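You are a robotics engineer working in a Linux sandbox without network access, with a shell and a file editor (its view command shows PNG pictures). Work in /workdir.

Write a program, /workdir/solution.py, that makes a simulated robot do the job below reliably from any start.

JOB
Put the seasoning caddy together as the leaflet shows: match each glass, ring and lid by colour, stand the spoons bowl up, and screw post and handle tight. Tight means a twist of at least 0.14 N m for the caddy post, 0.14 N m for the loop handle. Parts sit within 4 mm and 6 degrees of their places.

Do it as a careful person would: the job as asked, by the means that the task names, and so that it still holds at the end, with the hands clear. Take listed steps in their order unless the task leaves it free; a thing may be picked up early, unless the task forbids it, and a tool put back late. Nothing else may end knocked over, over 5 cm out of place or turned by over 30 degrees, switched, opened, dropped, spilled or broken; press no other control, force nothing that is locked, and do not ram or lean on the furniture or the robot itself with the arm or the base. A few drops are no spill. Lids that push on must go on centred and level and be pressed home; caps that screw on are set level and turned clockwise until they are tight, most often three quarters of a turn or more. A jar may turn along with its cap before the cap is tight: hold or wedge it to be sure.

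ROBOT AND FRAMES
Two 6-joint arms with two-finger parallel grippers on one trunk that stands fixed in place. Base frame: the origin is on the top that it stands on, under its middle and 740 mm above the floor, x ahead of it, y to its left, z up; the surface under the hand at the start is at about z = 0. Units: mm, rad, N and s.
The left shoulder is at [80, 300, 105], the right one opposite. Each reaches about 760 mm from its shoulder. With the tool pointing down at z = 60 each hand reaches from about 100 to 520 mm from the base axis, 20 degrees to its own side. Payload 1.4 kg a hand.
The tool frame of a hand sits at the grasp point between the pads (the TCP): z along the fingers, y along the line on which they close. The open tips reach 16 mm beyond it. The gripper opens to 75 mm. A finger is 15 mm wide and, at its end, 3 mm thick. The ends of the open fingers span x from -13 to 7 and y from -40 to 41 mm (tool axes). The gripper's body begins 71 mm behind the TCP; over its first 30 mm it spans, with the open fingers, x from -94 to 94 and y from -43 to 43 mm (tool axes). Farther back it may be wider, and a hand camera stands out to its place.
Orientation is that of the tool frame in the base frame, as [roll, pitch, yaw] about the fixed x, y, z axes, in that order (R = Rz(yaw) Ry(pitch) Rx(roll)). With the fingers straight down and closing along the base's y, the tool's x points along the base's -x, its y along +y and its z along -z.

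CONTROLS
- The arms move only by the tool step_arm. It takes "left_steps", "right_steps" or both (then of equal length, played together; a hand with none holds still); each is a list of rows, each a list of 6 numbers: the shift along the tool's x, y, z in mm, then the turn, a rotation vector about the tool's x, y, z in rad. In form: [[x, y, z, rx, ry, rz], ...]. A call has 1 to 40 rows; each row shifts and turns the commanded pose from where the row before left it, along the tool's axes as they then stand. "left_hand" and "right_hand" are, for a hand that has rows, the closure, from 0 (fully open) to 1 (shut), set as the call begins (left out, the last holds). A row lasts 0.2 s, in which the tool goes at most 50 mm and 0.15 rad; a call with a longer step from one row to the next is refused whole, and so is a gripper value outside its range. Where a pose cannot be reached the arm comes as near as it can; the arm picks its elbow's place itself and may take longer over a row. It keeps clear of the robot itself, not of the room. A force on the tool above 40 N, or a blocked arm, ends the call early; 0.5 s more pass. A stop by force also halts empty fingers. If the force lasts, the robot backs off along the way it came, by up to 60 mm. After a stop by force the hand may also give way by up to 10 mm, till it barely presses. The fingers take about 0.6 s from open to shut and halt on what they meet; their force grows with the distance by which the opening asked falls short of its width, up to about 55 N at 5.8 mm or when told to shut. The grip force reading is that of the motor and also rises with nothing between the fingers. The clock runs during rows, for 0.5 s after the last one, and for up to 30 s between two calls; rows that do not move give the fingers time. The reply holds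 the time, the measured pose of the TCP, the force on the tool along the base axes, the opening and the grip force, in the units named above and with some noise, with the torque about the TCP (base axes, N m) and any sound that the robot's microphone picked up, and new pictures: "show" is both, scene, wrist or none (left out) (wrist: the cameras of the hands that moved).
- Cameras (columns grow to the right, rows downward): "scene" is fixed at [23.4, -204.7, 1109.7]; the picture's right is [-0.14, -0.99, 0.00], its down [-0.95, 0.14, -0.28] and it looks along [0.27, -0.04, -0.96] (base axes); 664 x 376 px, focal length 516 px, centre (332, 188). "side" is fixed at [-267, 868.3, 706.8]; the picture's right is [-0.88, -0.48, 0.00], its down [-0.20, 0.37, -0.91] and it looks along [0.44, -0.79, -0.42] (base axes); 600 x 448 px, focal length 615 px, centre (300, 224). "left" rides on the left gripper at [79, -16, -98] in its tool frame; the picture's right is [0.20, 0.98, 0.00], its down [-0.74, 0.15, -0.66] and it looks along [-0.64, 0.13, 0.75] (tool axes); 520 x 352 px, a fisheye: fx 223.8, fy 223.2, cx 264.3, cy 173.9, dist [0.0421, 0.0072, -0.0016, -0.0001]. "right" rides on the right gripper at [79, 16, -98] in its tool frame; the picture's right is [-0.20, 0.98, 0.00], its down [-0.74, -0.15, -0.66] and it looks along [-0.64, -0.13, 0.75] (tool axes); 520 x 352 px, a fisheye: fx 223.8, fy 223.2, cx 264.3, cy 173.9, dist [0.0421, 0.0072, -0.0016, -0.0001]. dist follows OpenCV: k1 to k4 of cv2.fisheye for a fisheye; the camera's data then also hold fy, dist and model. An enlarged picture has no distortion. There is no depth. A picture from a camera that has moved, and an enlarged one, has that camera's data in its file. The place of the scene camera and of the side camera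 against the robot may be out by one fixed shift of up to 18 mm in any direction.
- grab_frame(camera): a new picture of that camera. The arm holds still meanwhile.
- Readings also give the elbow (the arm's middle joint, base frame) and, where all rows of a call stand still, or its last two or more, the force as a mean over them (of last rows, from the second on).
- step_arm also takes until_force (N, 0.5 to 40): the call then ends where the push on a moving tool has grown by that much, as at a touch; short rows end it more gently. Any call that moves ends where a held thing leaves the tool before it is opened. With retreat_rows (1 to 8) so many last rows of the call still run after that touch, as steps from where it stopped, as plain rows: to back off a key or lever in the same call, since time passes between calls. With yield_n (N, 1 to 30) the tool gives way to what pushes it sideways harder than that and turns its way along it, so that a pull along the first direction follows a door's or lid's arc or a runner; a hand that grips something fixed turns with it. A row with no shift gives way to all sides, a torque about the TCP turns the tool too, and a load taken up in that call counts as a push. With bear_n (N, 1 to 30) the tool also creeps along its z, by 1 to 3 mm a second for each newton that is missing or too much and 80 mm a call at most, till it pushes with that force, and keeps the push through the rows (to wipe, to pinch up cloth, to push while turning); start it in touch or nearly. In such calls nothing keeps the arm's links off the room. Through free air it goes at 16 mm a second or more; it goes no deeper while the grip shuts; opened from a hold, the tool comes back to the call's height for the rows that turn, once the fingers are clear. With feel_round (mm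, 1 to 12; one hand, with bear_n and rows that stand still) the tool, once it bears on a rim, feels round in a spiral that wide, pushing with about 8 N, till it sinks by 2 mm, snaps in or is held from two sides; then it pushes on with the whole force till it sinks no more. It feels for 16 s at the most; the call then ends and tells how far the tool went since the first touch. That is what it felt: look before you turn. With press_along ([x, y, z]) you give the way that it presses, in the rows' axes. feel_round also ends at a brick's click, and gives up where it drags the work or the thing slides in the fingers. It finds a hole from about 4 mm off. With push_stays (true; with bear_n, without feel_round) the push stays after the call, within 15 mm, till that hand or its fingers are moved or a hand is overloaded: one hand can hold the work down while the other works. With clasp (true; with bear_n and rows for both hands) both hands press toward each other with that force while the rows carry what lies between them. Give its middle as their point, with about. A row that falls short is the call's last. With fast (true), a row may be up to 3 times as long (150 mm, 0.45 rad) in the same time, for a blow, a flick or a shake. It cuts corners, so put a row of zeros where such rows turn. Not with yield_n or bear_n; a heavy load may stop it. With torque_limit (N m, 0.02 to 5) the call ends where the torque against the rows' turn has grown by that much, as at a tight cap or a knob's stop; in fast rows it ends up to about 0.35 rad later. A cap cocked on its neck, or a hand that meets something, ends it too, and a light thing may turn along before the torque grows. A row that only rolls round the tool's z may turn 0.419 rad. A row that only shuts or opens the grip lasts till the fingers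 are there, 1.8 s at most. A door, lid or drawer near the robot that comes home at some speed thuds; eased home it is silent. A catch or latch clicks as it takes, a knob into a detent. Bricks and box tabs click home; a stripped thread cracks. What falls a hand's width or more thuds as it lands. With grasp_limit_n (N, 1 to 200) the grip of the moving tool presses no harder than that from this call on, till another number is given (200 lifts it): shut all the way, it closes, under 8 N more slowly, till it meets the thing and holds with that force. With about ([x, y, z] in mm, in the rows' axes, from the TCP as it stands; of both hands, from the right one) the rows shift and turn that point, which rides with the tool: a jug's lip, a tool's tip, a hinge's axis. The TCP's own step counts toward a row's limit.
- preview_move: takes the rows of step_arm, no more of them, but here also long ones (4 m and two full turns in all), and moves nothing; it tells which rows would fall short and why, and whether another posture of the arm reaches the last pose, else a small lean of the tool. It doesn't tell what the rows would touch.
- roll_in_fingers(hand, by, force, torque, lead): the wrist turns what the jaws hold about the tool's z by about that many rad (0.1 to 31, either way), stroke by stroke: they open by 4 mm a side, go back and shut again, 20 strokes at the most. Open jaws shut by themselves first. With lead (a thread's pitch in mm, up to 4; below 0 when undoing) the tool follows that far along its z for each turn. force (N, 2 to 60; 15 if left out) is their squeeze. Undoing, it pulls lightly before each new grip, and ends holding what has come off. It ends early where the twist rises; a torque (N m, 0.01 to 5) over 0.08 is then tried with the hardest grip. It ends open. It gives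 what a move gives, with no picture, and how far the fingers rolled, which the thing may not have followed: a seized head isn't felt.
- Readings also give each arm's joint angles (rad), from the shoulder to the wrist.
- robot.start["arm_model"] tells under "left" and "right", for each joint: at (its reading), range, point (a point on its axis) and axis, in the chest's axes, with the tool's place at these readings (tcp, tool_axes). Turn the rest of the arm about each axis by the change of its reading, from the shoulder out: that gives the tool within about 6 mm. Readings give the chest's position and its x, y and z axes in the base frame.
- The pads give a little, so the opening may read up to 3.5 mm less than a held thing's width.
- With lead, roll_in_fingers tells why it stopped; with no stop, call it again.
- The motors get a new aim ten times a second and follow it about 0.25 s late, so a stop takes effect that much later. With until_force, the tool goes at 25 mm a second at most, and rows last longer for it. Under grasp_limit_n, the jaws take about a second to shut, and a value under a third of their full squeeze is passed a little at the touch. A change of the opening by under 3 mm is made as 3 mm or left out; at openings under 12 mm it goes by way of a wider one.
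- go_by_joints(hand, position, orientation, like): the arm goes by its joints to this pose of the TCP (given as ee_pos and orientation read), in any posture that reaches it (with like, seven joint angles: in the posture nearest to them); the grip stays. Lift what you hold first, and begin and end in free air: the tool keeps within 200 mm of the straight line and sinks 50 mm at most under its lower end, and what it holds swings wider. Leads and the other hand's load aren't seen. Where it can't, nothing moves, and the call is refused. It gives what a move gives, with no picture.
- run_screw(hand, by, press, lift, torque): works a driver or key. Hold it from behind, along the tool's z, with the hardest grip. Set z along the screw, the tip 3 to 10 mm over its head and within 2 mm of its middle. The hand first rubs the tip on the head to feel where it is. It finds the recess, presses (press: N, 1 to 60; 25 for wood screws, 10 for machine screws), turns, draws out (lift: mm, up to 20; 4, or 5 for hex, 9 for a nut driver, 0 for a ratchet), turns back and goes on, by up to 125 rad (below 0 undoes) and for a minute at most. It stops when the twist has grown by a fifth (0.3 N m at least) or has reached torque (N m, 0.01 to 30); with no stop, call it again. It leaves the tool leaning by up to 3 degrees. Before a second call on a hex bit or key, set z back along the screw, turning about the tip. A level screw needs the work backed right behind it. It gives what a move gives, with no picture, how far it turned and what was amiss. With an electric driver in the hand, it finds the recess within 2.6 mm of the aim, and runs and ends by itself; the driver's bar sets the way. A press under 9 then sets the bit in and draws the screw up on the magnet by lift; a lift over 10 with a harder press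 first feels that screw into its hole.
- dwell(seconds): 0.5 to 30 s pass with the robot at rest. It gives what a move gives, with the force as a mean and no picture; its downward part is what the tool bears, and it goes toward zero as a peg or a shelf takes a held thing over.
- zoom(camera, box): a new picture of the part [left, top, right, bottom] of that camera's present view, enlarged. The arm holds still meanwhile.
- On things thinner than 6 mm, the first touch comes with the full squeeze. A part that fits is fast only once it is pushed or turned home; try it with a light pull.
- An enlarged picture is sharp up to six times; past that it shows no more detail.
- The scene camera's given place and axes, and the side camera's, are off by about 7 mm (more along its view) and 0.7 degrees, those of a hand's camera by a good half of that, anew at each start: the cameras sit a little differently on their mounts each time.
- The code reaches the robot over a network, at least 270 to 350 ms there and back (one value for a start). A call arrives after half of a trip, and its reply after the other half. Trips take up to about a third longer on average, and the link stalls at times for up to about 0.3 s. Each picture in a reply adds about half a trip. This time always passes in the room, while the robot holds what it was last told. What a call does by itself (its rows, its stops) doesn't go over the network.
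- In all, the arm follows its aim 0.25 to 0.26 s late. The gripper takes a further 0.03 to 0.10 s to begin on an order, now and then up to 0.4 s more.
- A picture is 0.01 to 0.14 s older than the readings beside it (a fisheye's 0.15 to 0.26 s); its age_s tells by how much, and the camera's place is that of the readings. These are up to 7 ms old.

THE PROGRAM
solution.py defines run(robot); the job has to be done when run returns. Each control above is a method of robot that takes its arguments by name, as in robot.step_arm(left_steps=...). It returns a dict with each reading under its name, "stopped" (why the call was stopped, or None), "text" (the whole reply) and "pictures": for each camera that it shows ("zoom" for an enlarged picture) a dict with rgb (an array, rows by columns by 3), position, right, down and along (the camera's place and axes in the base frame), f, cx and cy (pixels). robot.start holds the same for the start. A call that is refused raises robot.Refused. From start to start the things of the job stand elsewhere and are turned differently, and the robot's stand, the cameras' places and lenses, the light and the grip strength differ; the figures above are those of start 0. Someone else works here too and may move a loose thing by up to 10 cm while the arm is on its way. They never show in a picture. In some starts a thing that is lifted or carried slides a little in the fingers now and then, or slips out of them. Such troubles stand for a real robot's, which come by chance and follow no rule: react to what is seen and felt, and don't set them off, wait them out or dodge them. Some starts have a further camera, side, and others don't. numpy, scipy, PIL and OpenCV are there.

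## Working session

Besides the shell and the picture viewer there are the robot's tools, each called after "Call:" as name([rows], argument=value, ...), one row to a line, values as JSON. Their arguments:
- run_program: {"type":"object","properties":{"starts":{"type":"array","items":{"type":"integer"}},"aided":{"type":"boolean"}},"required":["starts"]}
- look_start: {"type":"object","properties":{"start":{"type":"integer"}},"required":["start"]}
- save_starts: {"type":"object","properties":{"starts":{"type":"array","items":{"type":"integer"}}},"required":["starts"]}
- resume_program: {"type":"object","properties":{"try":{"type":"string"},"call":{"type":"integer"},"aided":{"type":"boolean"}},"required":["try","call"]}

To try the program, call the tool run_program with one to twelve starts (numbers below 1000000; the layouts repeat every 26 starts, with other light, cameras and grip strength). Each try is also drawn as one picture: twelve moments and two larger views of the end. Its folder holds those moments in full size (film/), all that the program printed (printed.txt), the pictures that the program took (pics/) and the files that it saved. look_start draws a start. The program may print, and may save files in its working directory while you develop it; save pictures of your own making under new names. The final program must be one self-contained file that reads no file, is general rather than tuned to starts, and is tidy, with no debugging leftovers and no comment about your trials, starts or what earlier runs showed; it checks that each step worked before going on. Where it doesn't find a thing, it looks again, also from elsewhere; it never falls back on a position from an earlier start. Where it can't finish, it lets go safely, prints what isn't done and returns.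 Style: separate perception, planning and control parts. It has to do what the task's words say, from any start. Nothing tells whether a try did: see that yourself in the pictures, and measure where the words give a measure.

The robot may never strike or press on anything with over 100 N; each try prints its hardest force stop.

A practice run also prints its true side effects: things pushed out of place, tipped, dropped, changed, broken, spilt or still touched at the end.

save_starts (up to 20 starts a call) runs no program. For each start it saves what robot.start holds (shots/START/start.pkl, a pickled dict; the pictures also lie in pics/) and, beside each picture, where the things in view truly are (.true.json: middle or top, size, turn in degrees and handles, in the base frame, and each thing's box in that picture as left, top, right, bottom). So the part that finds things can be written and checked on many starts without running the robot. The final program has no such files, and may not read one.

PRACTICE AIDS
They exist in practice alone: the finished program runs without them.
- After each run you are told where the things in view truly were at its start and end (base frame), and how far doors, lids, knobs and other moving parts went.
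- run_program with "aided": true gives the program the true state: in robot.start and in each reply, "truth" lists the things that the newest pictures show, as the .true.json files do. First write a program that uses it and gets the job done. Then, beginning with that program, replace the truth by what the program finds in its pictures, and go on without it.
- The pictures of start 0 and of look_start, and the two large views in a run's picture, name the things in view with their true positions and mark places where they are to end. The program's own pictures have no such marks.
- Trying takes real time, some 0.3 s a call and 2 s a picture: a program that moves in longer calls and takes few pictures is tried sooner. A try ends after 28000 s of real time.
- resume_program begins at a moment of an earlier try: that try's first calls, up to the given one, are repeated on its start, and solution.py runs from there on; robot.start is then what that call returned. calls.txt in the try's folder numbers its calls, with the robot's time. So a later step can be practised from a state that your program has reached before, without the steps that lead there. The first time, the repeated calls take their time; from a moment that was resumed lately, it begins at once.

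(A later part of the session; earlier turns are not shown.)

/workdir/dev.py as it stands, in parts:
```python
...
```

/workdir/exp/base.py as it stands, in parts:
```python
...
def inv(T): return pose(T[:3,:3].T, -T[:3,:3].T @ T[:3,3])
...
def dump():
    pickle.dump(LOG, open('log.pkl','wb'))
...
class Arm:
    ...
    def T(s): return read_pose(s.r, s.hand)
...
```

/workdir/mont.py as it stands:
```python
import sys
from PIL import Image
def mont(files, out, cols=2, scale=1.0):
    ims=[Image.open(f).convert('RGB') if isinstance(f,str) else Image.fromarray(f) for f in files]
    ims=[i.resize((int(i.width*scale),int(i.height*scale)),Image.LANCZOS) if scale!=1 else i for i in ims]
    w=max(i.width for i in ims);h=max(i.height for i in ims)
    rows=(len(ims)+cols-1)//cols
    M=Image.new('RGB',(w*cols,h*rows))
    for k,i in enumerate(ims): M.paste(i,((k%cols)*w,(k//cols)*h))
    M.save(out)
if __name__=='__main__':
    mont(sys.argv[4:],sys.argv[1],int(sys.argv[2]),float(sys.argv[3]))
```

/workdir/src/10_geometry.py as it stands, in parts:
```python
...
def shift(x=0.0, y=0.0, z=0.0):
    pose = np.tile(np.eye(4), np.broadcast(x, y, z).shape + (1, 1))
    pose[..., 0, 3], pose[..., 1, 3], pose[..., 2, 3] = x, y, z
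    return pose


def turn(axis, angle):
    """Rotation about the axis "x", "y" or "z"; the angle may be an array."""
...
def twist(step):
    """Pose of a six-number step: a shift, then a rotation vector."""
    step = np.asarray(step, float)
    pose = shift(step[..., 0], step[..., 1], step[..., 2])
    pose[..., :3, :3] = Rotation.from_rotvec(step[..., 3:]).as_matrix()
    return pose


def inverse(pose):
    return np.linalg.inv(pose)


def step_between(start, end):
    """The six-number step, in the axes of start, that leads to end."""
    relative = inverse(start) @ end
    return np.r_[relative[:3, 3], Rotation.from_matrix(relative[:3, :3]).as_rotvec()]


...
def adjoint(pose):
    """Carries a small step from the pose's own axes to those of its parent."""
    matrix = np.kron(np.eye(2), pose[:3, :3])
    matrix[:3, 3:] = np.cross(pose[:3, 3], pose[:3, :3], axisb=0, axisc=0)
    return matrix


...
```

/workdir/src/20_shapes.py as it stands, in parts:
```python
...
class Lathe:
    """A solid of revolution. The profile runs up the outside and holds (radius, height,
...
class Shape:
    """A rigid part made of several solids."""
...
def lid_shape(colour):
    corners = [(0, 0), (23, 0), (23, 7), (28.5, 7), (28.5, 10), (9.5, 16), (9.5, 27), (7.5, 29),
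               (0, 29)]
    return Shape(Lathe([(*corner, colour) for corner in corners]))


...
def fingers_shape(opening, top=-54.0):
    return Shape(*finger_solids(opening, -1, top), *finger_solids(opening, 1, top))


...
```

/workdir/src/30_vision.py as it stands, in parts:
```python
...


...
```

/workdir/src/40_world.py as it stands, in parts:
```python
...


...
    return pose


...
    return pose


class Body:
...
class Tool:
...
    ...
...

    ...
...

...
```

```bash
        """How much the pixels (one row for each material given) look like that material."""
        pixels = np.clip(pixels, 1, self.lens.size - 1)
        pixels[..., 1] += materials[:, None] * self.lens.size[1]
        return sample(self.stack, pixels)

    def evidence(self, edges, pixels, reach):
        """Colour contrast across the edges at the pixels (a row for each edge), and the
        agreement, from 0 to 1, of the colours on its two sides with the model."""
        normal = edges.normals[:, None].astype(np.float32)
        pixels = pixels.astype(np.float32)
        contrast = norm(sample(self.smooth, pixels + reach * normal)
                        - sample(self.smooth, pixels - reach * normal))
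        before, after = pixels - 2.5 * normal, pixels + 2.5 * normal
        inner = self.likeness(edges.inner, before) * (1 - self.likeness(edges.inner, after))
        outer = self.likeness(edges.outer, after) * (1 - self.likeness(edges.outer, before))
        vague = ((edges.inner >= MIRROR) | (edges.inner == edges.outer))[:, None]
        trust = np.where(vague | (edges.outer != TABLE)[:, None], 0.7, 0.25)
        agreement = np.maximum(np.maximum(inner, trust * outer), np.where(vague, 0.3, 0.03))
        return contrast, agreement * self.lens.shows(pixels)


@dataclass
class Edges:
    """Points on a part's visible edges, with the materials on their two sides."""
    points: np.ndarray
    pixels: np.ndarray
    normals: np.ndarray
    inner: np.ndarray
    outer: np.ndarray


def cast_rays(scene, rays):
    """Nearest hit of camera rays on (shape, pose in camera axes) pairs."""
    depth, material = np.full(len(rays), np.inf), np.full(len(rays), TABLE)
    for shape, pose in scene:
        own_depth, own_material = shape.cast(-pose[:3, 3] @ pose[:3, :3], rays @ pose[:3, :3])
        material = np.where(own_depth < depth, own_material, material)
        depth = np.minimum(depth, own_depth)
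    return depth, material


def visible_edges(lens, shape, pose, scene, spacing=4.0):
    """The edges that a part at this pose (camera axes) shows among the other things."""
    pixel_size = norm(apply(pose, shape.centre)) / lens.focal[0]
    points, tangents = shape.outline(inverse(pose)[:3, 3], spacing * pixel_size)
    rays = apply(pose, points)
    inside = lens.shows(lens.project(rays)) & (rays[:, 2] > 0)
    points, rays, tangents = points[inside], rays[inside], tangents[inside] @ pose[:3, :3].T
    aside = unit(np.cross(tangents, rays)) * norm(rays)[:, None] / lens.focal[0]
    level = 1 - 0.7 / norm(rays)
    (depth_a, material_a), (depth_b, material_b) = (
        cast_rays([(shape, pose)], rays + sign * aside) for sign in (1, -1))
    flip = depth_a < depth_b
    aside[flip] *= -1
    inner, outer = np.where(flip, material_a, material_b), np.where(flip, material_b, material_a)
    far = np.maximum(depth_a, depth_b)
    keep = np.flatnonzero((far > level) & (inner != outer))
    behind, background = cast_rays(scene, rays[keep] + 2 * aside[keep])
    outer[keep] = np.where(behind < far[keep], background, outer[keep])
    covered = np.minimum(behind, cast_rays(scene, rays[keep] - 2 * aside[keep])[0])
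    keep = keep[covered > level[keep] - 3 / norm(rays[keep])]
    pixels = lens.project(rays[keep])
    normals = unit(lens.project(rays[keep] + 0.01 * tangents[keep]) - pixels) @ [[0, -1], [1, 0]]
    normals *= np.sign(((lens.project(rays[keep] + aside[keep]) - pixels) * normals).sum(1))[:, None]
    return Edges(points[keep], pixels, normals, inner[keep], outer[keep])


def edge_motion(lens, edges, pose):
    """How far each edge moves along its normal for a small step of the part."""
    moved = lens.project(apply(pose @ twist(np.eye(6) * 1e-4), edges.points))
    return ((moved - edges.pixels) * edges.normals).sum(axis=-1).T / 1e-4


@dataclass
class Fit:
    """A part's pose in camera axes as found in one picture."""
    pose: np.ndarray
    covariance: np.ndarray
    quality: float
    edges: int


def rough_fit(view, shape, pose, covariance, scene):
    """Tries many poses drawn from the expected spread and closes in on the best one."""
    random = np.random.default_rng(0)
    root = np.linalg.cholesky(covariance)
    best = np.zeros((1, 6))
    for count, spread in ((5000, 1.5), (2000, 0.35), (1000, 0.12)):
        centre = pose @ twist(root @ best[0])
        edges = visible_edges(view.lens, shape, centre, scene, spacing=3.0)
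        if len(edges.points) < 8:
            return centre
        few = random.permutation(len(edges.points))[:110]
        edges = Edges(*(column[few] for column in vars(edges).values()))
        draws = best[random.integers(len(best), size=count)] + spread * random.normal(size=(count, 6))
        draws[:len(best)] = best
        pixels = view.lens.project(apply(pose @ twist(draws @ root.T), edges.points))
        contrast, agreement = view.evidence(edges, pixels.swapaxes(0, 1), 1.5)
        score = (agreement * contrast / (contrast + 25)).mean(axis=0)
        best = draws[np.argsort(0.01 * score.max() * (draws**2).sum(axis=1) - score)[:12]]
    return pose @ twist(root @ best[0])


def match_edges(view, edges, tolerance):
    """Offset along its normal to the picture edge that suits each model edge, and its weight."""
    offsets = np.arange(-2.5 * tolerance - 1, 2.5 * tolerance + 1.01, 0.5)
    pixels = edges.pixels[:, None] + edges.normals[:, None] * offsets[:, None]
    contrast, agreement = view.evidence(edges, pixels, 0.5)
    before, here, after = contrast[:, :-2], contrast[:, 1:-1], contrast[:, 2:]
    peak = (here >= before) & (here > after)
    exact = offsets[1:-1] + 0.25 * peak * (before - after) / np.minimum(
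        before - 2 * here + after, -1e-6)
    weight = peak * agreement[:, 1:-1] * here / (here + 12) * np.exp(-0.5 * (exact / tolerance)**2)
    rows, best = np.arange(len(weight)), weight.argmax(axis=1)
    return exact[rows, best], weight[rows, best]


def fit_shape(view, shape, expected, covariance, scene):
    """Fits a part's model to the picture, near its expected pose (camera axes).

    A seventh unknown swells the outline evenly, so that blur does not pass for nearness."""
    edges = visible_edges(view.lens, shape, expected, scene)
    if len(edges.points) < 12:
        return Fit(expected, covariance, 0.0, 0)
    motion = edge_motion(view.lens, edges, expected)
    spread = math.sqrt(np.einsum("ij,jk,ik->i", motion, covariance, motion).max())
    pose, tolerance = expected, max(2.0, 1.5 * spread)
    if spread > 3:
        size = shape.radius * view.lens.focal[0] / norm(apply(expected, shape.centre))
        factor = int(np.clip(min(size / 45, spread / 4), 1, 4))
        pose = rough_fit(view.reduced(factor), shape, expected, covariance, scene)
        tolerance = 2.0 + 1.5 * factor
    prior = np.zeros((7, 7))
    prior[:6, :6], prior[6, 6] = np.linalg.inv(covariance), 1 / 0.35**2
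    for tolerance in np.geomspace(tolerance, 1.3, 3 + int(tolerance / 2.5)):
        edges = visible_edges(view.lens, shape, pose, scene)
        if len(edges.points) < 12:
            return Fit(expected, covariance, 0.0, 0)
        offsets, weights = match_edges(view, edges, tolerance)
        motion = np.c_[edge_motion(view.lens, edges, pose), np.ones(len(offsets))]
        noise = (0.25 * tolerance)**2 * max(1.0, weights.sum() / 25)
        strayed, step = np.r_[step_between(expected, pose), 0], np.zeros(7)
        for _ in range(6):
            misfit = offsets - motion @ step
            weighted = motion.T * weights / (1 + (misfit / (0.4 * tolerance))**2) / noise
            information = weighted @ motion + prior
            step = np.linalg.solve(information, weighted @ offsets - prior @ strayed)
        pose = pose @ twist(step[:6])
    needed = np.where((edges.inner >= MIRROR) | (edges.inner == edges.outer), 0.06, 0.1)
    quality = np.mean((weights > needed) & (np.abs(misfit) < 1.0))
    return Fit(pose, np.linalg.inv(information)[:6, :6], quality, len(offsets))


def colour_candidates(view, camera, shape, rests, area, count):
    """Places on the table where the colours suit the part lying in one of the rest poses.

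    area is (x_min, x_max, y_min, y_max). Gives up to count poses, the likeliest first."""
    random = np.random.default_rng(0)
    known = np.flatnonzero(shape.materials < HOLE)
    known = known[np.resize(random.permutation(len(known)), 48)]
    stride = float(np.clip(shape.radius / 8, 4, 16))
    places = np.mgrid[area[0]:area[1]:stride, area[2]:area[3]:stride, 0:1].reshape(3, -1).T
    to_camera = inverse(camera)
    places = places[view.lens.shows(view.lens.project(apply(to_camera, places)))]
    materials, scores = shape.materials[known], []
    if not len(places):
        return []
    offsets = (places @ to_camera[:3, :3].T).astype(np.float32)

    def likeness(points):
        points = apply(to_camera, points).astype(np.float32)
        return np.concatenate([
            view.likeness(materials, view.lens.project(points[:, None] + part)).mean(axis=0)
            for part in np.array_split(offsets, len(offsets) // 20000 + 1)])

    for rest in rests:
        core, centre = apply(rest, shape.points[known]), apply(rest, shape.centre)
        outward = unit((core - centre) * [1, 1, 0])
        extent = ((apply(rest, shape.points) - centre) @ outward.T).max(axis=0)
        halo = core + outward * (extent + 14 - ((core - centre) * outward).sum(axis=1))[:, None]
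        scores.append(likeness(core) - 0.8 * likeness(halo))
    score, best_rest, found = np.max(scores, axis=0), np.argmax(scores, axis=0), []
    while len(found) < count and score.max() > 0.04:
        best = score.argmax()
        found.append(shift(*places[best]) @ rests[best_rest[best]])
        score[norm(places - places[best]) < max(25.0, 0.5 * shape.radius)] = 0
    return found
EOF
cat > src/40_world.py <<'EOF'


# ======================================================================================
# Perception: the joint estimate of things, arms and cameras
# ======================================================================================

def spread(across, up=None, slant=0.0, yaw=None):
    """Covariance of a pose from its scatter sideways, along z, in slant and about z."""
    up, yaw = across if up is None else up, slant if yaw is None else yaw
    return np.diag(np.square([across, across, up, slant, slant, yaw]) + 1e-10)


def read_pose(reply, hand):
    pose = shift(*reply[f"{hand}_ee_pos"])
    pose[:3, :3] = Rotation.from_euler("xyz", reply[f"{hand}_orientation"]).as_matrix()
    return pose


def picture_pose(picture):
    pose = shift(*picture["position"])
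    axes = np.array([picture["right"], picture["down"], picture["along"]], float).T
    pose[:3, :3] = Rotation.from_matrix(axes).as_matrix()
    return pose


class Body:
    """Anything with an uncertain pose relative to a parent (None: the base frame)."""

    def __init__(self, name, shape=None, parent=None, local=np.eye(4)):
        self.name, self.shape, self.parent, self.local = name, shape, parent, local
        self.slot = None

    @property
    def pose(self):
        return self.local if self.parent is None else self.parent.pose @ self.local

    def sensitivity(self, size):
        """How the pose, in its own axes, depends on the errors of the whole estimate."""
        matrix = np.zeros((6, size))
        if self.parent is not None:
            matrix = adjoint(inverse(self.local)) @ self.parent.sensitivity(size)
        if self.slot is not None:
            matrix[:, self.slot] += np.eye(6)
        return matrix

    def correct(self, error):
        self.local = self.local @ twist(error)


class Tool:
    """A hand's true pose: its reading, corrected for joint offsets and for sag under weight."""

    OFFSET_SPREAD = np.array([1.5, 1.8, 2.0, 1.8, 1.5, 1.5]) * DEG
    SAG_SPREAD = np.array([0.01, 0.2, 0.35, 0.7, 0.6, 0.6]) * DEG

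    def __init__(self, hand, reading):
        self.kinematics, self.reading = KINEMATICS[hand], reading
        self.errors, self.payload, self.slot = np.zeros(12), 0.0, None
        self.joints_at_last_look = self.kinematics.joints(reading)

    def _deviation(self, joints):
        return self.errors[:6] + self.errors[6:] * self.kinematics.weight_torques(joints, self.payload)

    @property
    def pose(self):
        joints = self.kinematics.joints(self.reading)
        return self.kinematics.tool(joints + self._deviation(joints))

    def reading_for(self, pose):
        """What the arm reads when the tool truly is at this pose."""
        joints = self.kinematics.joints(pose)
        return self.kinematics.tool(joints - self._deviation(joints - self._deviation(joints)))

    def sensitivity(self, size):
        joints = self.kinematics.joints(self.reading)
        points, directions, tool = self.kinematics.axes(joints + self._deviation(joints))
        jacobian = np.c_[np.cross(directions, tool[:3, 3] - points) @ tool[:3, :3],
                         directions @ tool[:3, :3]].T
        matrix = np.zeros((6, size))
        matrix[:, self.slot] = np.c_[
            jacobian, jacobian * self.kinematics.weight_torques(joints, self.payload)]
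        return matrix

    def correct(self, error):
        self.errors = self.errors + error


class Estimate:
    """Extended Kalman filter over the errors of all tools, cameras and things."""

    MODEL_ERROR = spread(0.1, slant=0.15 * DEG)

    def __init__(self):
        self.members, self.covariance = [], np.zeros((0, 0))

    def add(self, member, covariance):
        size = len(self.covariance)
        member.slot = slice(size, size + len(covariance))
        self.covariance = np.pad(self.covariance, (0, len(covariance)))
        self.covariance[member.slot, member.slot] = covariance
        self.members.append(member)
        return member

    def loosen(self, member, covariance):
        self.covariance[member.slot, member.slot] += covariance

    def put(self, body, parent, local, covariance):
        """Forgets what was known of a body's pose and starts anew."""
        body.parent, body.local = parent, local
        self.covariance[body.slot, :] = self.covariance[:, body.slot] = 0
        self.loosen(body, covariance)

    def hand_over(self, body, parent):
        """Lets a body ride on another parent from now on, where it is."""
        local, matrix = self.relative(body, parent)
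        change = np.eye(len(self.covariance))
        change[body.slot] = matrix
        self.covariance = change @ self.covariance @ change.T
        body.parent, body.local = parent, local

    def relative(self, body, other):
        """A body's pose in the axes of another, and how it depends on the errors."""
        size = len(self.covariance)
        if other is None:
            return body.pose, body.sensitivity(size)
        pose = inverse(other.pose) @ body.pose
        return pose, body.sensitivity(size) - adjoint(inverse(pose)) @ other.sensitivity(size)

    def expect(self, body, other):
        """A body's pose in the axes of another, and its covariance."""
        pose, matrix = self.relative(body, other)
        return pose, matrix @ self.covariance @ matrix.T + self.MODEL_ERROR

    def take_in(self, body, other, found, found_covariance):
        """Takes in a relative pose that already weighs a measurement against expect()."""
        _, covariance = self.expect(body, other)
        gain = self.covariance @ self.relative(body, other)[1].T @ np.linalg.inv(covariance)
        for _ in range(2):
            errors = gain @ step_between(inverse(other.pose if other else np.eye(4)) @ body.pose, found)
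            for member in self.members:
                member.correct(errors[member.slot])
        self.covariance = self.covariance - gain @ (covariance - found_covariance) @ gain.T
        self.covariance = (self.covariance + self.covariance.T) / 2

    def constrain(self, body, other, pose, covariance):
        """Takes in knowledge of a relative pose, such as a contact."""
        expected, expected_covariance = self.expect(body, other)
        gain = expected_covariance @ np.linalg.inv(expected_covariance + covariance)
        self.take_in(body, other, expected @ twist(gain @ step_between(expected, pose)),
                     expected_covariance - gain @ expected_covariance)
EOF
cat > dev.py <<'EOF'
import pickle,glob,time,sys,json
from mont import mont
def loadsrc(g,upto='99'):
    for f in sorted(glob.glob('/workdir/src/*.py')):
        if f.split('/')[-1][:2]<=upto: exec(compile(open(f).read(),f,'exec'),g)
def load(run,name='log.pkl'): return pickle.load(open(f'/workdir/runs/{run}/{name}','rb'))
loadsrc(globals())
np.set_printoptions(precision=2, suppress=True, linewidth=170)
def truth(r,name): return [t for t in r['truth'] if name in t['name']]
def overlay(view,items,scene=(),scale=1,flip=False):
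    im=cv2.resize(view.rgb,None,fx=scale,fy=scale,interpolation=cv2.INTER_CUBIC)
    for shape,pose in items:
        e=visible_edges(view.lens,shape,pose,[s for s in scene if s[0] is not shape])
        if not len(e.points): continue
        o,w=match_edges(view,e,1.3)
        for p,ww,oo in zip(e.pixels,w,o): cv2.circle(im,tuple((p*scale*16-8).astype(int)),12,(255,0,255) if ww>.06 and abs(oo)<1.2 else (0,0,0),-1,cv2.LINE_AA,4)
    return im[::-1,::-1].copy() if flip else im
def mkview(p): return View(p['rgb'],Lens.of(p),table_tone(p['rgb']))
EOF
cat > tmp/t3.py <<'EOF'
exec(open('dev.py').read())
import importlib
B={};exec(open('exp/base.py').read(),B)
for h in HANDS:
    q=np.array([.3,.4,1.3,1.2,1.2,.5]);T=KINEMATICS[h].tool(q);print(np.abs(T-B['fk'](h,q)).max(),KINEMATICS[h].joints(T)-q)
ims=[]
for run in ('004_start0','004_start7'):
    L=load(run);st=L[0];E=Estimate();tools={};cams={}
    for h in HANDS:
        tools[h]=E.add(Tool(h,read_pose(st,h)),np.diag(np.r_[Tool.OFFSET_SPREAD,Tool.SAG_SPREAD]**2))
        M=inverse(read_pose(st,h))@picture_pose(st['pictures'][h])
        cams[h]=E.add(Body(h,None,tools[h],M),spread(3.5,slant=.35*DEG));cams[h].nom=M
    names={'frame':('frame',FRAME,0,90),'foot':('foot',FOOT,0,0),'caddy post':('post',POST,12,0),'loop handle':('handle',HANDLE,12,0),'fish':('fish',glass_shape(YELLOW),0,0),'yellow lid':('yellow lid',lid_shape(YELLOW),0,0),
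     'vinegar':('vinegar',glass_shape(GREEN),0,0),'sugar':('sugar',glass_shape(WHITE),0,0),'chilli':('chilli',glass_shape(RED),0,0),'red lid':('red lid',lid_shape(RED),0,0),'white lid':('white lid',lid_shape(WHITE),0,0),'green lid':('green lid',lid_shape(GREEN),0,0)}
    th={};rng=np.random.default_rng(1)
    for tag,(n,sh,z,dy) in names.items():
        t=truth(st,n)[0];e=rng.normal(size=2)*6
        th[tag]=E.add(Body(tag,sh,None,shift(t['centre'][0]+e[0],t['centre'][1]+e[1],z)@turn('z',(t['yaw']+dy)*DEG)),spread(8,.2,.002,.07 if n in('frame','handle') else 0));th[tag].t=t
    seen=set()
    for d in L:
        if d['tag'] not in th: continue
        h=d['cam'];p=d['pictures']['zoom'];t0=time.time();v=mkview(p);b=th[d['tag']];tl=tools[h]
        tl.reading=picture_pose(p)@inverse(cams[h].nom)
        q=tl.kinematics.joints(tl.reading);E.loosen(tl,np.diag(np.r_[(.02*DEG)**2+(.12*DEG)**2*np.minimum(np.abs(q-tl.joints_at_last_look),1),np.zeros(6)]));tl.joints_at_last_look=q
        M,S=E.expect(b,cams[h]);sc=[(fingers_shape(75),inverse(cams[h].local))]+[(o.shape,inverse(cams[h].pose)@o.pose) for o in th.values() if o is not b]
        f=fit_shape(v,b.shape,M,S,sc);dl=step_between(M,f.pose)
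        if f.quality>.3:E.take_in(b,cams[h],f.pose,f.covariance)
        if d['tag'] not in seen or d['tag'] not in('frame','foot') or rng.random()<.2:
            print(d['tag'],'q %.2f n %d'%(f.quality,f.edges),'d',dl[:3],dl[3:]/DEG,'maha %.1f'%(dl@np.linalg.solve(S,dl)),'err',b.pose[:2,3]-b.t['centre'][:2],'%.2fs'%(time.time()-t0))
        if d['tag'] not in seen and run[-1]=='7': ims.append(overlay(v,[(b.shape,f.pose)],sc,flip=True))
        seen.add(d['tag'])
    for h in HANDS: print(tools[h].errors/DEG,step_between(np.eye(4),cams[h].local@inverse(cams[h].nom))[:3],cams[h].local[:3,3]-cams[h].nom[:3,3])
mont(ims,'tmp/m.png',4,.9)
EOF
python3 tmp/t3.py
```

```text
5.684341886080802e-14 [-0. -0.  0.  0.  0. -0.]
5.684341886080802e-14 [-0. -0.  0.  0.  0. -0.]
frame q 0.88 n 1241 d [-5.3  -3.83 -3.44] [ 0.09  1.51 -1.14] maha 0.7 err [3.88 3.07] 0.37s
frame q 0.90 n 1293 d [ 0.06 -0.3   0.27] [-0.2  -0.04  0.12] maha 1.4 err [ 7.95 -0.77] 0.32s
frame q 0.89 n 1191 d [0.45 0.48 0.38] [ 0.05 -0.01  0.23] maha 3.6 err [ 7.56 -1.18] 0.30s
frame q 0.88 n 1326 d [-0.52 -1.08  0.06] [ 0.07 -0.06 -0.25] maha 22.9 err [ 6.58 -1.12] 0.10s
frame q 0.89 n 1374 d [ 0.06  0.29 -0.24] [-0.09  0.11  0.12] maha 1.5 err [ 6.7 -1.4] 0.13s
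frame q 0.88 n 1188 d [0.14 0.24 0.01] [-0.01  0.02  0.01] maha 1.6 err [ 8.56 -0.06] 0.11s
frame q 0.90 n 1250 d [-0.52  0.18 -0.17] [ 0.02  0.01 -0.03] maha 3.4 err [ 8.46 -0.06] 0.12s
caddy post q 0.49 n 266 d [ 0.73  1.79 -0.44] [-0.28  0.06  0.04] maha 1.9 err [7.54 1.89] 0.18s
caddy post q 0.65 n 262 d [ 0.94  0.87 -0.65] [-0.23 -0.04  0.02] maha 8.6 err [8.14 2.03] 0.19s
loop handle q 0.11 n 416 d [ 6.2  14.04 -1.44] [-0.1   0.05 -2.01] maha 6.2 err [-3.22  3.49] 0.22s
loop handle q 0.19 n 419 d [ 5.1  13.23 -1.58] [0.21 0.01 3.6 ] maha 9.2 err [-3.22  3.49] 0.22s
fish q 0.28 n 615 d [1.98 9.9  5.53] [ 0.77 -1.26  0.22] maha 38.2 err [2.19 1.76] 0.24s
fish q 0.38 n 559 d [2.77 9.67 5.76] [ 0.23 -1.25  0.3 ] maha 25.5 err [9.13 2.37] 0.23s
yellow lid q 0.98 n 244 d [-1.74  7.89  0.39] [-0.34 -0.19  0.2 ] maha 4.2 err [7.77 2.76] 0.18s
yellow lid q 0.99 n 224 d [ 0.03 -0.23 -0.33] [-0.1  -0.06  0.03] maha 1.0 err [8.03 2.48] 0.18s
foot q 0.91 n 297 d [-9.76  6.05 -0.66] [-0.37  0.3   0.36] maha 4.6 err [5.42 0.04] 0.19s
foot q 0.94 n 401 d [-7.6  -2.86  2.67] [-0.15  1.54  0.02] maha 1.1 err [ 5.13 -0.08] 0.20s
foot q 0.92 n 394 d [-0.91  1.18  0.98] [ 0.2  -0.48  2.04] maha 6.4 err [ 2.44 -1.1 ] 0.19s
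foot q 0.93 n 405 d [ 0.47 -0.4  -0.26] [-0.12  0.03 -0.15] maha 1.7 err [-0.43 -2.25] 0.05s
vinegar q 0.46 n 585 d [-0.51 -0.9  -0.4 ] [ 0.15 -0.44  0.08] maha 4.2 err [-4.39  0.16] 0.22s
sugar q 0.54 n 582 d [ 4.08 -5.36  0.29] [-0.01 -0.41  0.03] maha 4.0 err [-7.25 -1.02] 0.21s
chilli q 0.46 n 577 d [ 1.76 -6.21 -2.24] [-0.27 -0.09  0.  ] maha 4.4 err [-4.74 -3.56] 0.21s
red lid q 0.99 n 221 d [ 2.91 -4.87 -2.33] [-0.53  0.04 -0.  ] maha 9.5 err [-5.75 -6.29] 0.18s
white lid q 0.98 n 229 d [-0.51 -6.69 -0.19] [-0.29 -0.31  0.  ] maha 4.9 err [-5.91 -3.93] 0.20s
green lid q 0.99 n 229 d [  5.2  -14.69   0.43] [-0.16 -0.49 -0.05] maha 9.3 err [-5.63 -0.7 ] 0.19s
[ 1.56 -0.99  0.2  -1.73  1.43  0.9   0.    0.09  0.11  0.48  0.26  0.11] [1.22 3.49 1.64] [1.   3.48 1.47]
[-0.88 -0.95  1.36 -0.11  0.58  4.02  0.    0.03 -0.07  0.79  0.35 -0.  ] [1.29 0.45 0.65] [1.3  0.82 0.73]
frame q 0.91 n 1249 d [ 1.16  2.3  -0.88] [1.19 1.14 0.17] maha 1.9 err [5.64 3.11] 0.38s
frame q 0.92 n 1301 d [0.38 0.52 0.52] [-0.07 -0.14  0.12] maha 2.5 err [2.54 1.42] 0.32s
frame q 0.91 n 1178 d [-0.17  0.9  -0.67] [0.12 0.07 0.15] maha 4.2 err [ 1.94 -0.02] 0.30s
frame q 0.91 n 1319 d [ 0.4  -0.99  0.08] [ 0.04 -0.07 -0.19] maha 12.9 err [ 1.36 -0.42] 0.13s
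frame q 0.91 n 1365 d [-0.13  0.27 -0.28] [-0.08  0.05  0.12] maha 1.3 err [ 1.31 -0.75] 0.13s
frame q 0.90 n 1135 d [0.07 0.34 0.1 ] [-0.06 -0.    0.02] maha 3.2 err [1.54 1.09] 0.11s
frame q 0.90 n 1186 d [-0.05  0.12  0.06] [-0.01  0.   -0.  ] maha 0.5 err [1.43 0.96] 0.12s
caddy post q 0.61 n 264 d [ 2.24 -4.85 -0.32] [ 0.09  0.   -0.03] maha 1.2 err [0.61 0.58] 0.17s
caddy post q 0.69 n 258 d [-1.02 -0.64 -0.26] [-0.46  0.28 -0.43] maha 13.3 err [-0.08  2.52] 0.20s
loop handle q 0.21 n 426 d [ 0.73  5.19 -2.03] [ 0.3   0.34 -0.88] maha 13.5 err [-3.22  3.49] 0.22s
loop handle q 0.33 n 398 d [-0.86  4.74 -2.94] [-0.21  0.09 -0.46] maha 8.5 err [2.18 4.58] 0.23s
fish q 0.29 n 595 d [0.99 4.   4.49] [ 1.04 -0.43 -0.01] maha 28.6 err [2.19 1.76] 0.25s
fish q 0.33 n 544 d [0.68 4.3  4.73] [ 1.14 -0.44 -0.02] maha 24.1 err [3.1  2.64] 0.22s
yellow lid q 0.99 n 243 d [ 3.08 -4.21 -2.22] [-0.56 -0.09 -0.08] maha 21.7 err [-0.33 -0.6 ] 0.19s
yellow lid q 1.00 n 224 d [-0.5  -0.1  -1.35] [-0.35  0.04 -0.09] maha 9.5 err [ 1.46 -0.2 ] 0.19s
foot q 0.93 n 346 d [-5.98  6.63  5.1 ] [-0.66 -0.86  0.43] maha 31.1 err [4.61 0.74] 0.21s
foot q 0.92 n 408 d [-3.49 -6.66  5.59] [0.07 0.91 0.17] maha 0.8 err [ 3.56 -0.38] 0.22s
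foot q 0.94 n 406 d [-2.12 -1.22  0.52] [-0.05  0.02  1.39] maha 13.9 err [-0.65 -4.78] 0.19s
foot q 0.95 n 414 d [ 2.29  0.64 -0.3 ] [-0.   -0.27 -0.69] maha 15.5 err [ 0.4  -3.71] 0.04s
vinegar q 0.43 n 593 d [ 0.65  4.31 -2.32] [-0.17  0.46 -0.05] maha 5.7 err [ 0.41 -2.69] 0.22s
sugar q 0.53 n 594 d [ 8.21 -0.44  0.2 ] [ 0.2  -0.04 -0.01] maha 1.6 err [-1.26 -4.29] 0.24s
chilli q 0.40 n 594 d [ 2.78 -1.31 -0.42] [ 0.25 -0.07  0.  ] maha 2.2 err [-2.61 -3.6 ] 0.21s
red lid q 0.99 n 228 d [ 2.44  3.08 -3.45] [-0.79 -0.17  0.02] maha 17.2 err [ 1.45 -3.33] 0.18s
white lid q 0.98 n 229 d [-0.64  1.12 -0.55] [-0.1  -0.18  0.01] maha 1.1 err [ 1.52 -0.87] 0.18s
green lid q 0.92 n 232 d [ 6.48 -6.75 -1.82] [-0.06 -0.05 -0.  ] maha 5.1 err [ 3.48 -0.75] 0.21s
[-0.18 -0.46 -0.78 -1.57 -1.13 -0.23  0.    0.04  0.33  0.11 -0.17  0.09] [ 0.71 -6.07 -0.06] [ 1.05 -5.45  0.11]
[-0.18 -0.88 -1.05  0.05 -0.07  0.84  0.    0.06  0.12  0.4   0.74  0.03] [-2.96 -4.27  5.47] [-3.09 -3.92  5.43]
```

View /workdir/tmp/m.png

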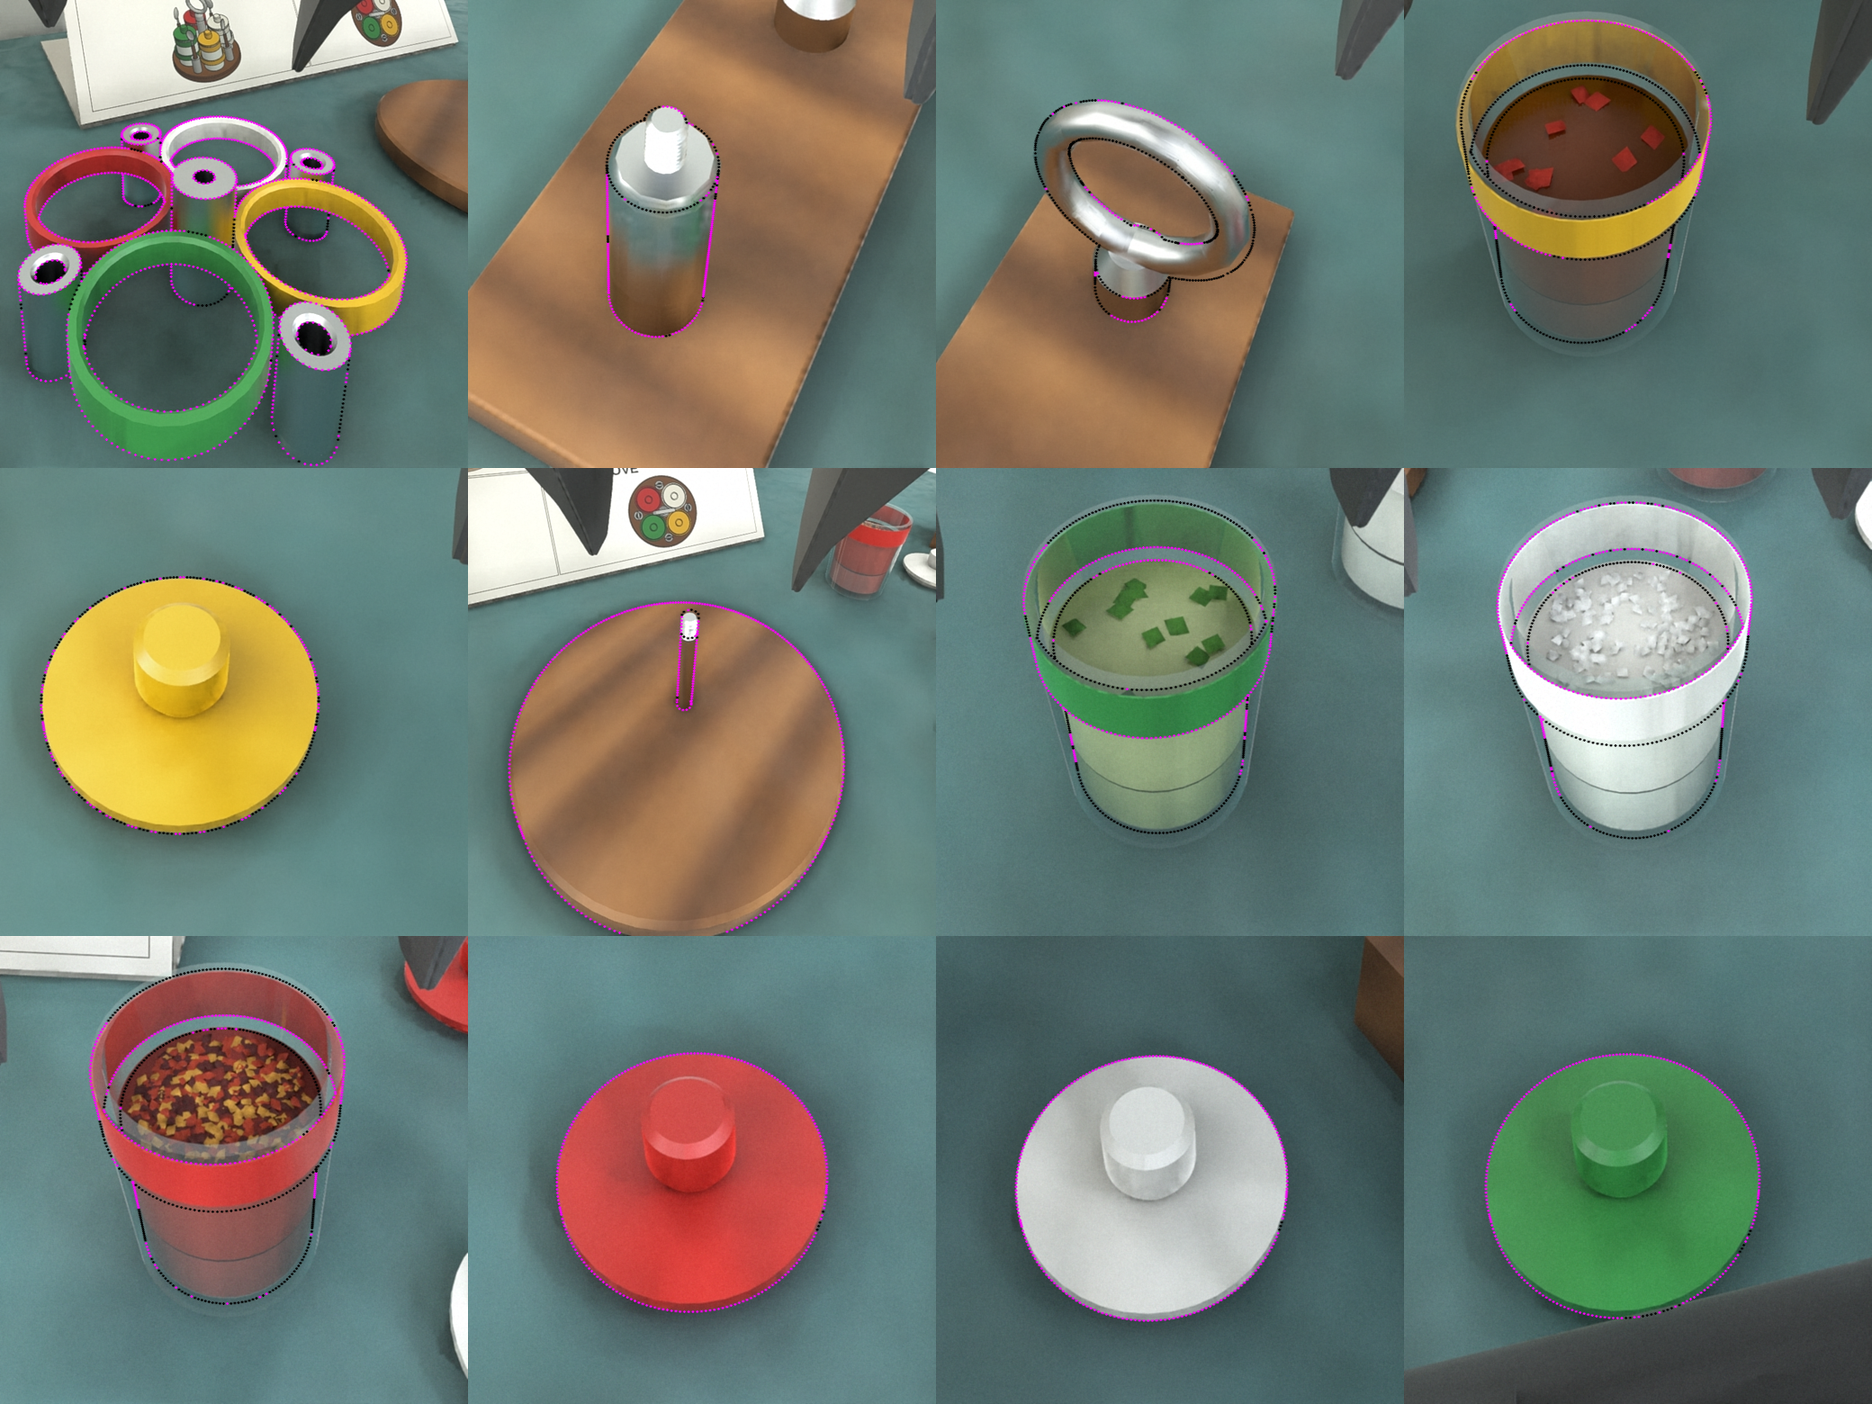

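```bash
cd /workdir
cat >> dev.py <<'EOF'
from scipy.spatial import cKDTree
def bundle(items,make,g,free,rounds=5,tol=2.5):
    """items: dicts view,pose,prior(cov),exp(pose),scene,arg"""
    for rd in range(rounds):
        ng=len(free);H=np.eye(ng)*.05;B=np.zeros(ng);back=[];res=[];t=max(1.3,tol*.75**rd)
        for it in items:
            v=it['view'];sh=make(g,it.get('arg'));e=visible_edges(v.lens,sh,it['pose'],it['scene'],3)
            s,w=match_edges(v,e,t);J=np.c_[edge_motion(v.lens,e,it['pose']),np.ones(len(s))];G=[]
            def disp(sh2):
                e2=visible_edges(v.lens,sh2,it['pose'],it['scene'],1.)
                d,j=cKDTree(np.c_[e2.pixels,e2.normals*6]).query(np.c_[e.pixels,e.normals*6])
                return np.where(d<2.5,((e2.pixels[j]-e.pixels)*(e.normals+e2.normals[j])/2).sum(1),np.nan)
            d0=disp(sh)
            for k in free: G.append((disp(make({**g,k:g[k]+.15},it.get('arg')))-d0)/.15)
            G=np.array(G).T;ok=np.isfinite(G).all(1);G=np.nan_to_num(G)
            w=w*ok/(1+(s/(.7*t))**2)/.5**2/4
            P=np.zeros((7,7));P[:6,:6]=np.linalg.inv(it['prior']);P[6,6]=1/.2**2
            Hj=np.linalg.inv(J.T@(J*w[:,None])+P);JG=J.T@(G*w[:,None]);Js=J.T@(w*s)-P@np.r_[step_between(it['exp'],it['pose']),0]
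            H+=G.T@(G*w[:,None])-JG.T@Hj@JG;B+=G.T@(w*s)-JG.T@Hj@Js;back.append((Hj,JG,Js));res.append(s[w>.03])
        d=np.linalg.solve(H,B);g={**g,**{k:g[k]+x for k,x in zip(free,d)}}
        for it,(Hj,JG,Js) in zip(items,back): it['pose']=it['pose']@twist((Hj@(Js-JG@d))[:6])
        print('med res %.2f'%np.median(np.abs(np.concatenate(res))),' '.join(f'{k}={g[k]:.2f}({x:.2f})' for k,x in zip(free,np.sqrt(np.diag(np.linalg.inv(H))))))
    return g
EOF
cat > tmp/mkitems.py <<'EOF'
# calibrated camera poses for all recorded views
exec(open('dev.py').read())
out=[]
for run in ('004_start0','004_start7'):
    L=load(run);st=L[0];E=Estimate();tools={};cams={}
    for h in HANDS:
        tools[h]=E.add(Tool(h,read_pose(st,h)),np.diag(np.r_[Tool.OFFSET_SPREAD,Tool.SAG_SPREAD]**2))
        M=inverse(read_pose(st,h))@picture_pose(st['pictures'][h])
        cams[h]=E.add(Body(h,None,tools[h],M),spread(3.5,slant=.35*DEG));cams[h].nom=M
    names={'frame':('frame',FRAME,0,90),'foot':('foot',FOOT,0,0),'yellow lid':('yellow lid',lid_shape(YELLOW),0,0),'red lid':('red lid',lid_shape(RED),0,0),'white lid':('white lid',lid_shape(WHITE),0,0),'green lid':('green lid',lid_shape(GREEN),0,0)}
    th={}
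    for tag,(n,sh,z,dy) in names.items():
        t=truth(st,n)[0]
        th[tag]=E.add(Body(tag,sh,None,shift(t['centre'][0],t['centre'][1],z)@turn('z',(t['yaw']+dy)*DEG)),spread(.4,.1,.001,.01 if n=='frame' else 0));th[tag].t=t
    for d in L:
        if d['tag'] not in th: continue
        h=d['cam'];p=d['pictures']['zoom'];v=mkview(p);b=th[d['tag']];tl=tools[h]
        tl.reading=picture_pose(p)@inverse(cams[h].nom)
        E.loosen(tl,np.diag(np.r_[[(.01*DEG)**2]*6,np.zeros(6)]))
        Estimate.MODEL_ERROR=spread(.5,slant=.2*DEG)
        M,S=E.expect(b,cams[h]);sc=[(fingers_shape(75),inverse(cams[h].local))]
        f=fit_shape(v,b.shape,M,S,sc);dl=step_between(M,f.pose)
        if f.quality>.5:E.take_in(b,cams[h],f.pose,f.covariance)
    for h in HANDS: print(tools[h].errors/DEG,cams[h].local[:3,3]-cams[h].nom[:3,3],np.sqrt(np.diag(E.covariance[cams[h].slot,cams[h].slot]))[:3])
    for d in L[1:]:
        if d.get('cam') in HANDS:
            h=d['cam'];p=d['pictures']['zoom'];tools[h].reading=picture_pose(p)@inverse(cams[h].nom)
            out.append(dict(run=run,tag=d['tag'],cam=h,pic=p,pose=cams[h].pose,mount=cams[h].local,truth=st['truth']))
    for h in HANDS: out.append(dict(run=run,tag='start',cam=h,pic=st['pictures'][h],mount=cams[h].local,truth=st['truth']))
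for run in ('005_start2','005_start12'):
    L=load(run);st=L[0];cam=None
    for d in L[1:]:
        if d['tag']=='ring frame':
            p=d['pictures']['zoom'];t=truth(st,'frame')[0];T=shift(*t['centre'][:2])@turn('z',(t['yaw']+90)*DEG);C=picture_pose(p);M=inverse(C)@T
            A=adjoint(inverse(M));f=fit_shape(mkview(p),FRAME,M,A@spread(15,slant=.7*DEG)@A.T,[]);cam=T@inverse(f.pose);print(run,f.quality,step_between(C,cam))
    for d in L[1:]:
        if d.get('cam')=='side': out.append(dict(run=run,tag=d['tag'],cam='side',pic=d['pictures']['zoom'],pose=cam,truth=st['truth']))
pickle.dump(out,open('tmp/items.pkl','wb'))
EOF
python3 tmp/mkitems.py
cat > tmp/b1.py <<'EOF'
exec(open('dev.py').read())
V=pickle.load(open('tmp/items.pkl','rb'))
def item(d,name,make,g,z=0,arg=None,yaw=0,t=None,T=None):
    t=t or [t for t in d['truth'] if name in t['name']][0]
    if T is None:T=shift(t['centre'][0],t['centre'][1],z)@turn('z',t['yaw']*DEG)
    M=inverse(d['pose'])@T;S=spread(2.,1.5,.25*DEG,yaw) if d['cam']!='side' else spread(2.5,2.5,.25*DEG,yaw);v=mkview(d['pic'])
    sc=[(fingers_shape(75),inverse(d['mount']))] if 'mount' in d else []
    f=fit_shape(v,make(g,arg),M,S,sc)
    return dict(view=v,pose=f.pose,exp=M,prior=S,scene=sc,arg=arg,q=f.quality,flip=d['cam']!='side')
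def show(items,make,g,out='tmp/m.png',cols=4,scale=.9):
    mont([overlay(it['view'],[(make(g,it['arg']),it['pose'])],it['scene'],flip=it['flip']) for it in items],out,cols,scale)
    print([step_between(it['exp'],it['pose'])[:3].round(1).tolist() for it in items])
if __name__=='__main__' and sys.argv[1]=='glass':
    def make(g,c): return Shape(Lathe([(0,g['f0'],FILLING),(g['r0'],g['f0'],FILLING),(g['r1'],g['f1'],FILLING),(0,g['f1'],FILLING)]),Lathe([(g['b0']-g['w'],g['z0'],c),(g['b0'],g['z0'],c),(g['b1'],g['z1'],c),(g['b1']-g['w'],g['z1'],c),(g['b0']-g['w'],g['z0'],c)]))
    g=dict(f0=5,r0=23.3,r1=23.3,f1=56,b0=27.6,b1=27.6,w=.6,z0=57,z1=73);items=[]
    for d in V:
        for n,c in (('fish',YELLOW),('vinegar',GREEN),('sugar',WHITE),('chilli',RED)):
            if n in d['tag']: items.append(item(d,n,make,g,arg=c))
    items=[i for i in items if i['q']>.22];print(len(items))
    g=bundle(items,make,g,['f0','r0','r1','f1','b0','w','z0'],tol=4,rounds=6);show(items[5:],make,g,scale=.8)
EOF
python3 tmp/b1.py glass
```

```text
[ 1.05 -1.44  3.09 -1.62  0.86  1.24  0.    0.09 -0.46  1.41  1.45  0.09] [2.75 1.77 2.94] [0.84 0.65 0.58]
[ 0.52 -0.92  1.04 -0.69  1.44  3.7   0.    0.01  0.04  0.54  0.41 -0.01] [-0.26 -0.26 -0.15] [0.93 1.14 0.92]
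[-0.24 -1.55 -0.61 -1.   -1.04 -0.28  0.    0.13  0.26  0.33  0.34  0.06] [ 2.67 -5.33  0.53] [0.83 0.75 0.55]
[ 0.2  -0.6  -0.61  0.28  0.12  0.14  0.    0.08  0.02  0.71  0.73  0.02] [-1.38 -2.37  5.68] [0.85 0.95 0.86]
005_start2 0.945360824742268 [-10.64   3.05   9.54  -0.     0.01   0.  ]
005_start12 0.8685968819599109 [11.53  0.06 -0.02  0.01  0.    0.  ]
18
med res 1.33 f0=6.94(0.08) r0=22.72(0.03) r1=23.88(0.03) f1=56.63(0.05) b0=27.32(0.01) w=0.44(0.03) z0=58.20(0.04)
med res 0.60 f0=7.54(0.06) r0=22.46(0.03) r1=24.18(0.02) f1=56.47(0.04) b0=27.27(0.01) w=0.40(0.03) z0=58.40(0.03)
med res 0.44 f0=7.58(0.06) r0=22.39(0.03) r1=24.31(0.02) f1=56.35(0.04) b0=27.27(0.01) w=0.41(0.03) z0=58.43(0.03)
med res 0.39 f0=7.54(0.06) r0=22.37(0.03) r1=24.37(0.02) f1=56.29(0.04) b0=27.28(0.01) w=0.41(0.03) z0=58.42(0.03)
med res 0.35 f0=7.48(0.07) r0=22.38(0.03) r1=24.40(0.03) f1=56.27(0.04) b0=27.29(0.01) w=0.40(0.03) z0=58.40(0.04)
med res 0.34 f0=7.45(0.07) r0=22.37(0.03) r1=24.42(0.03) f1=56.25(0.04) b0=27.29(0.01) w=0.40(0.03) z0=58.39(0.04)
[[-1.3, 0.3, 5.1], [-0.9, -0.2, 4.7], [0.5, -0.3, 1.9], [1.2, 0.0, 1.0], [0.7, -0.8, -0.1], [-3.6, -5.3, 0.8], [-4.7, -4.7, 1.1], [-7.3, 1.9, 2.0], [-0.9, -5.1, 0.2], [6.6, -1.2, 2.8], [4.9, 0.2, 1.9], [4.4, -1.3, 0.9], [3.5, 5.4, 2.3]]
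```

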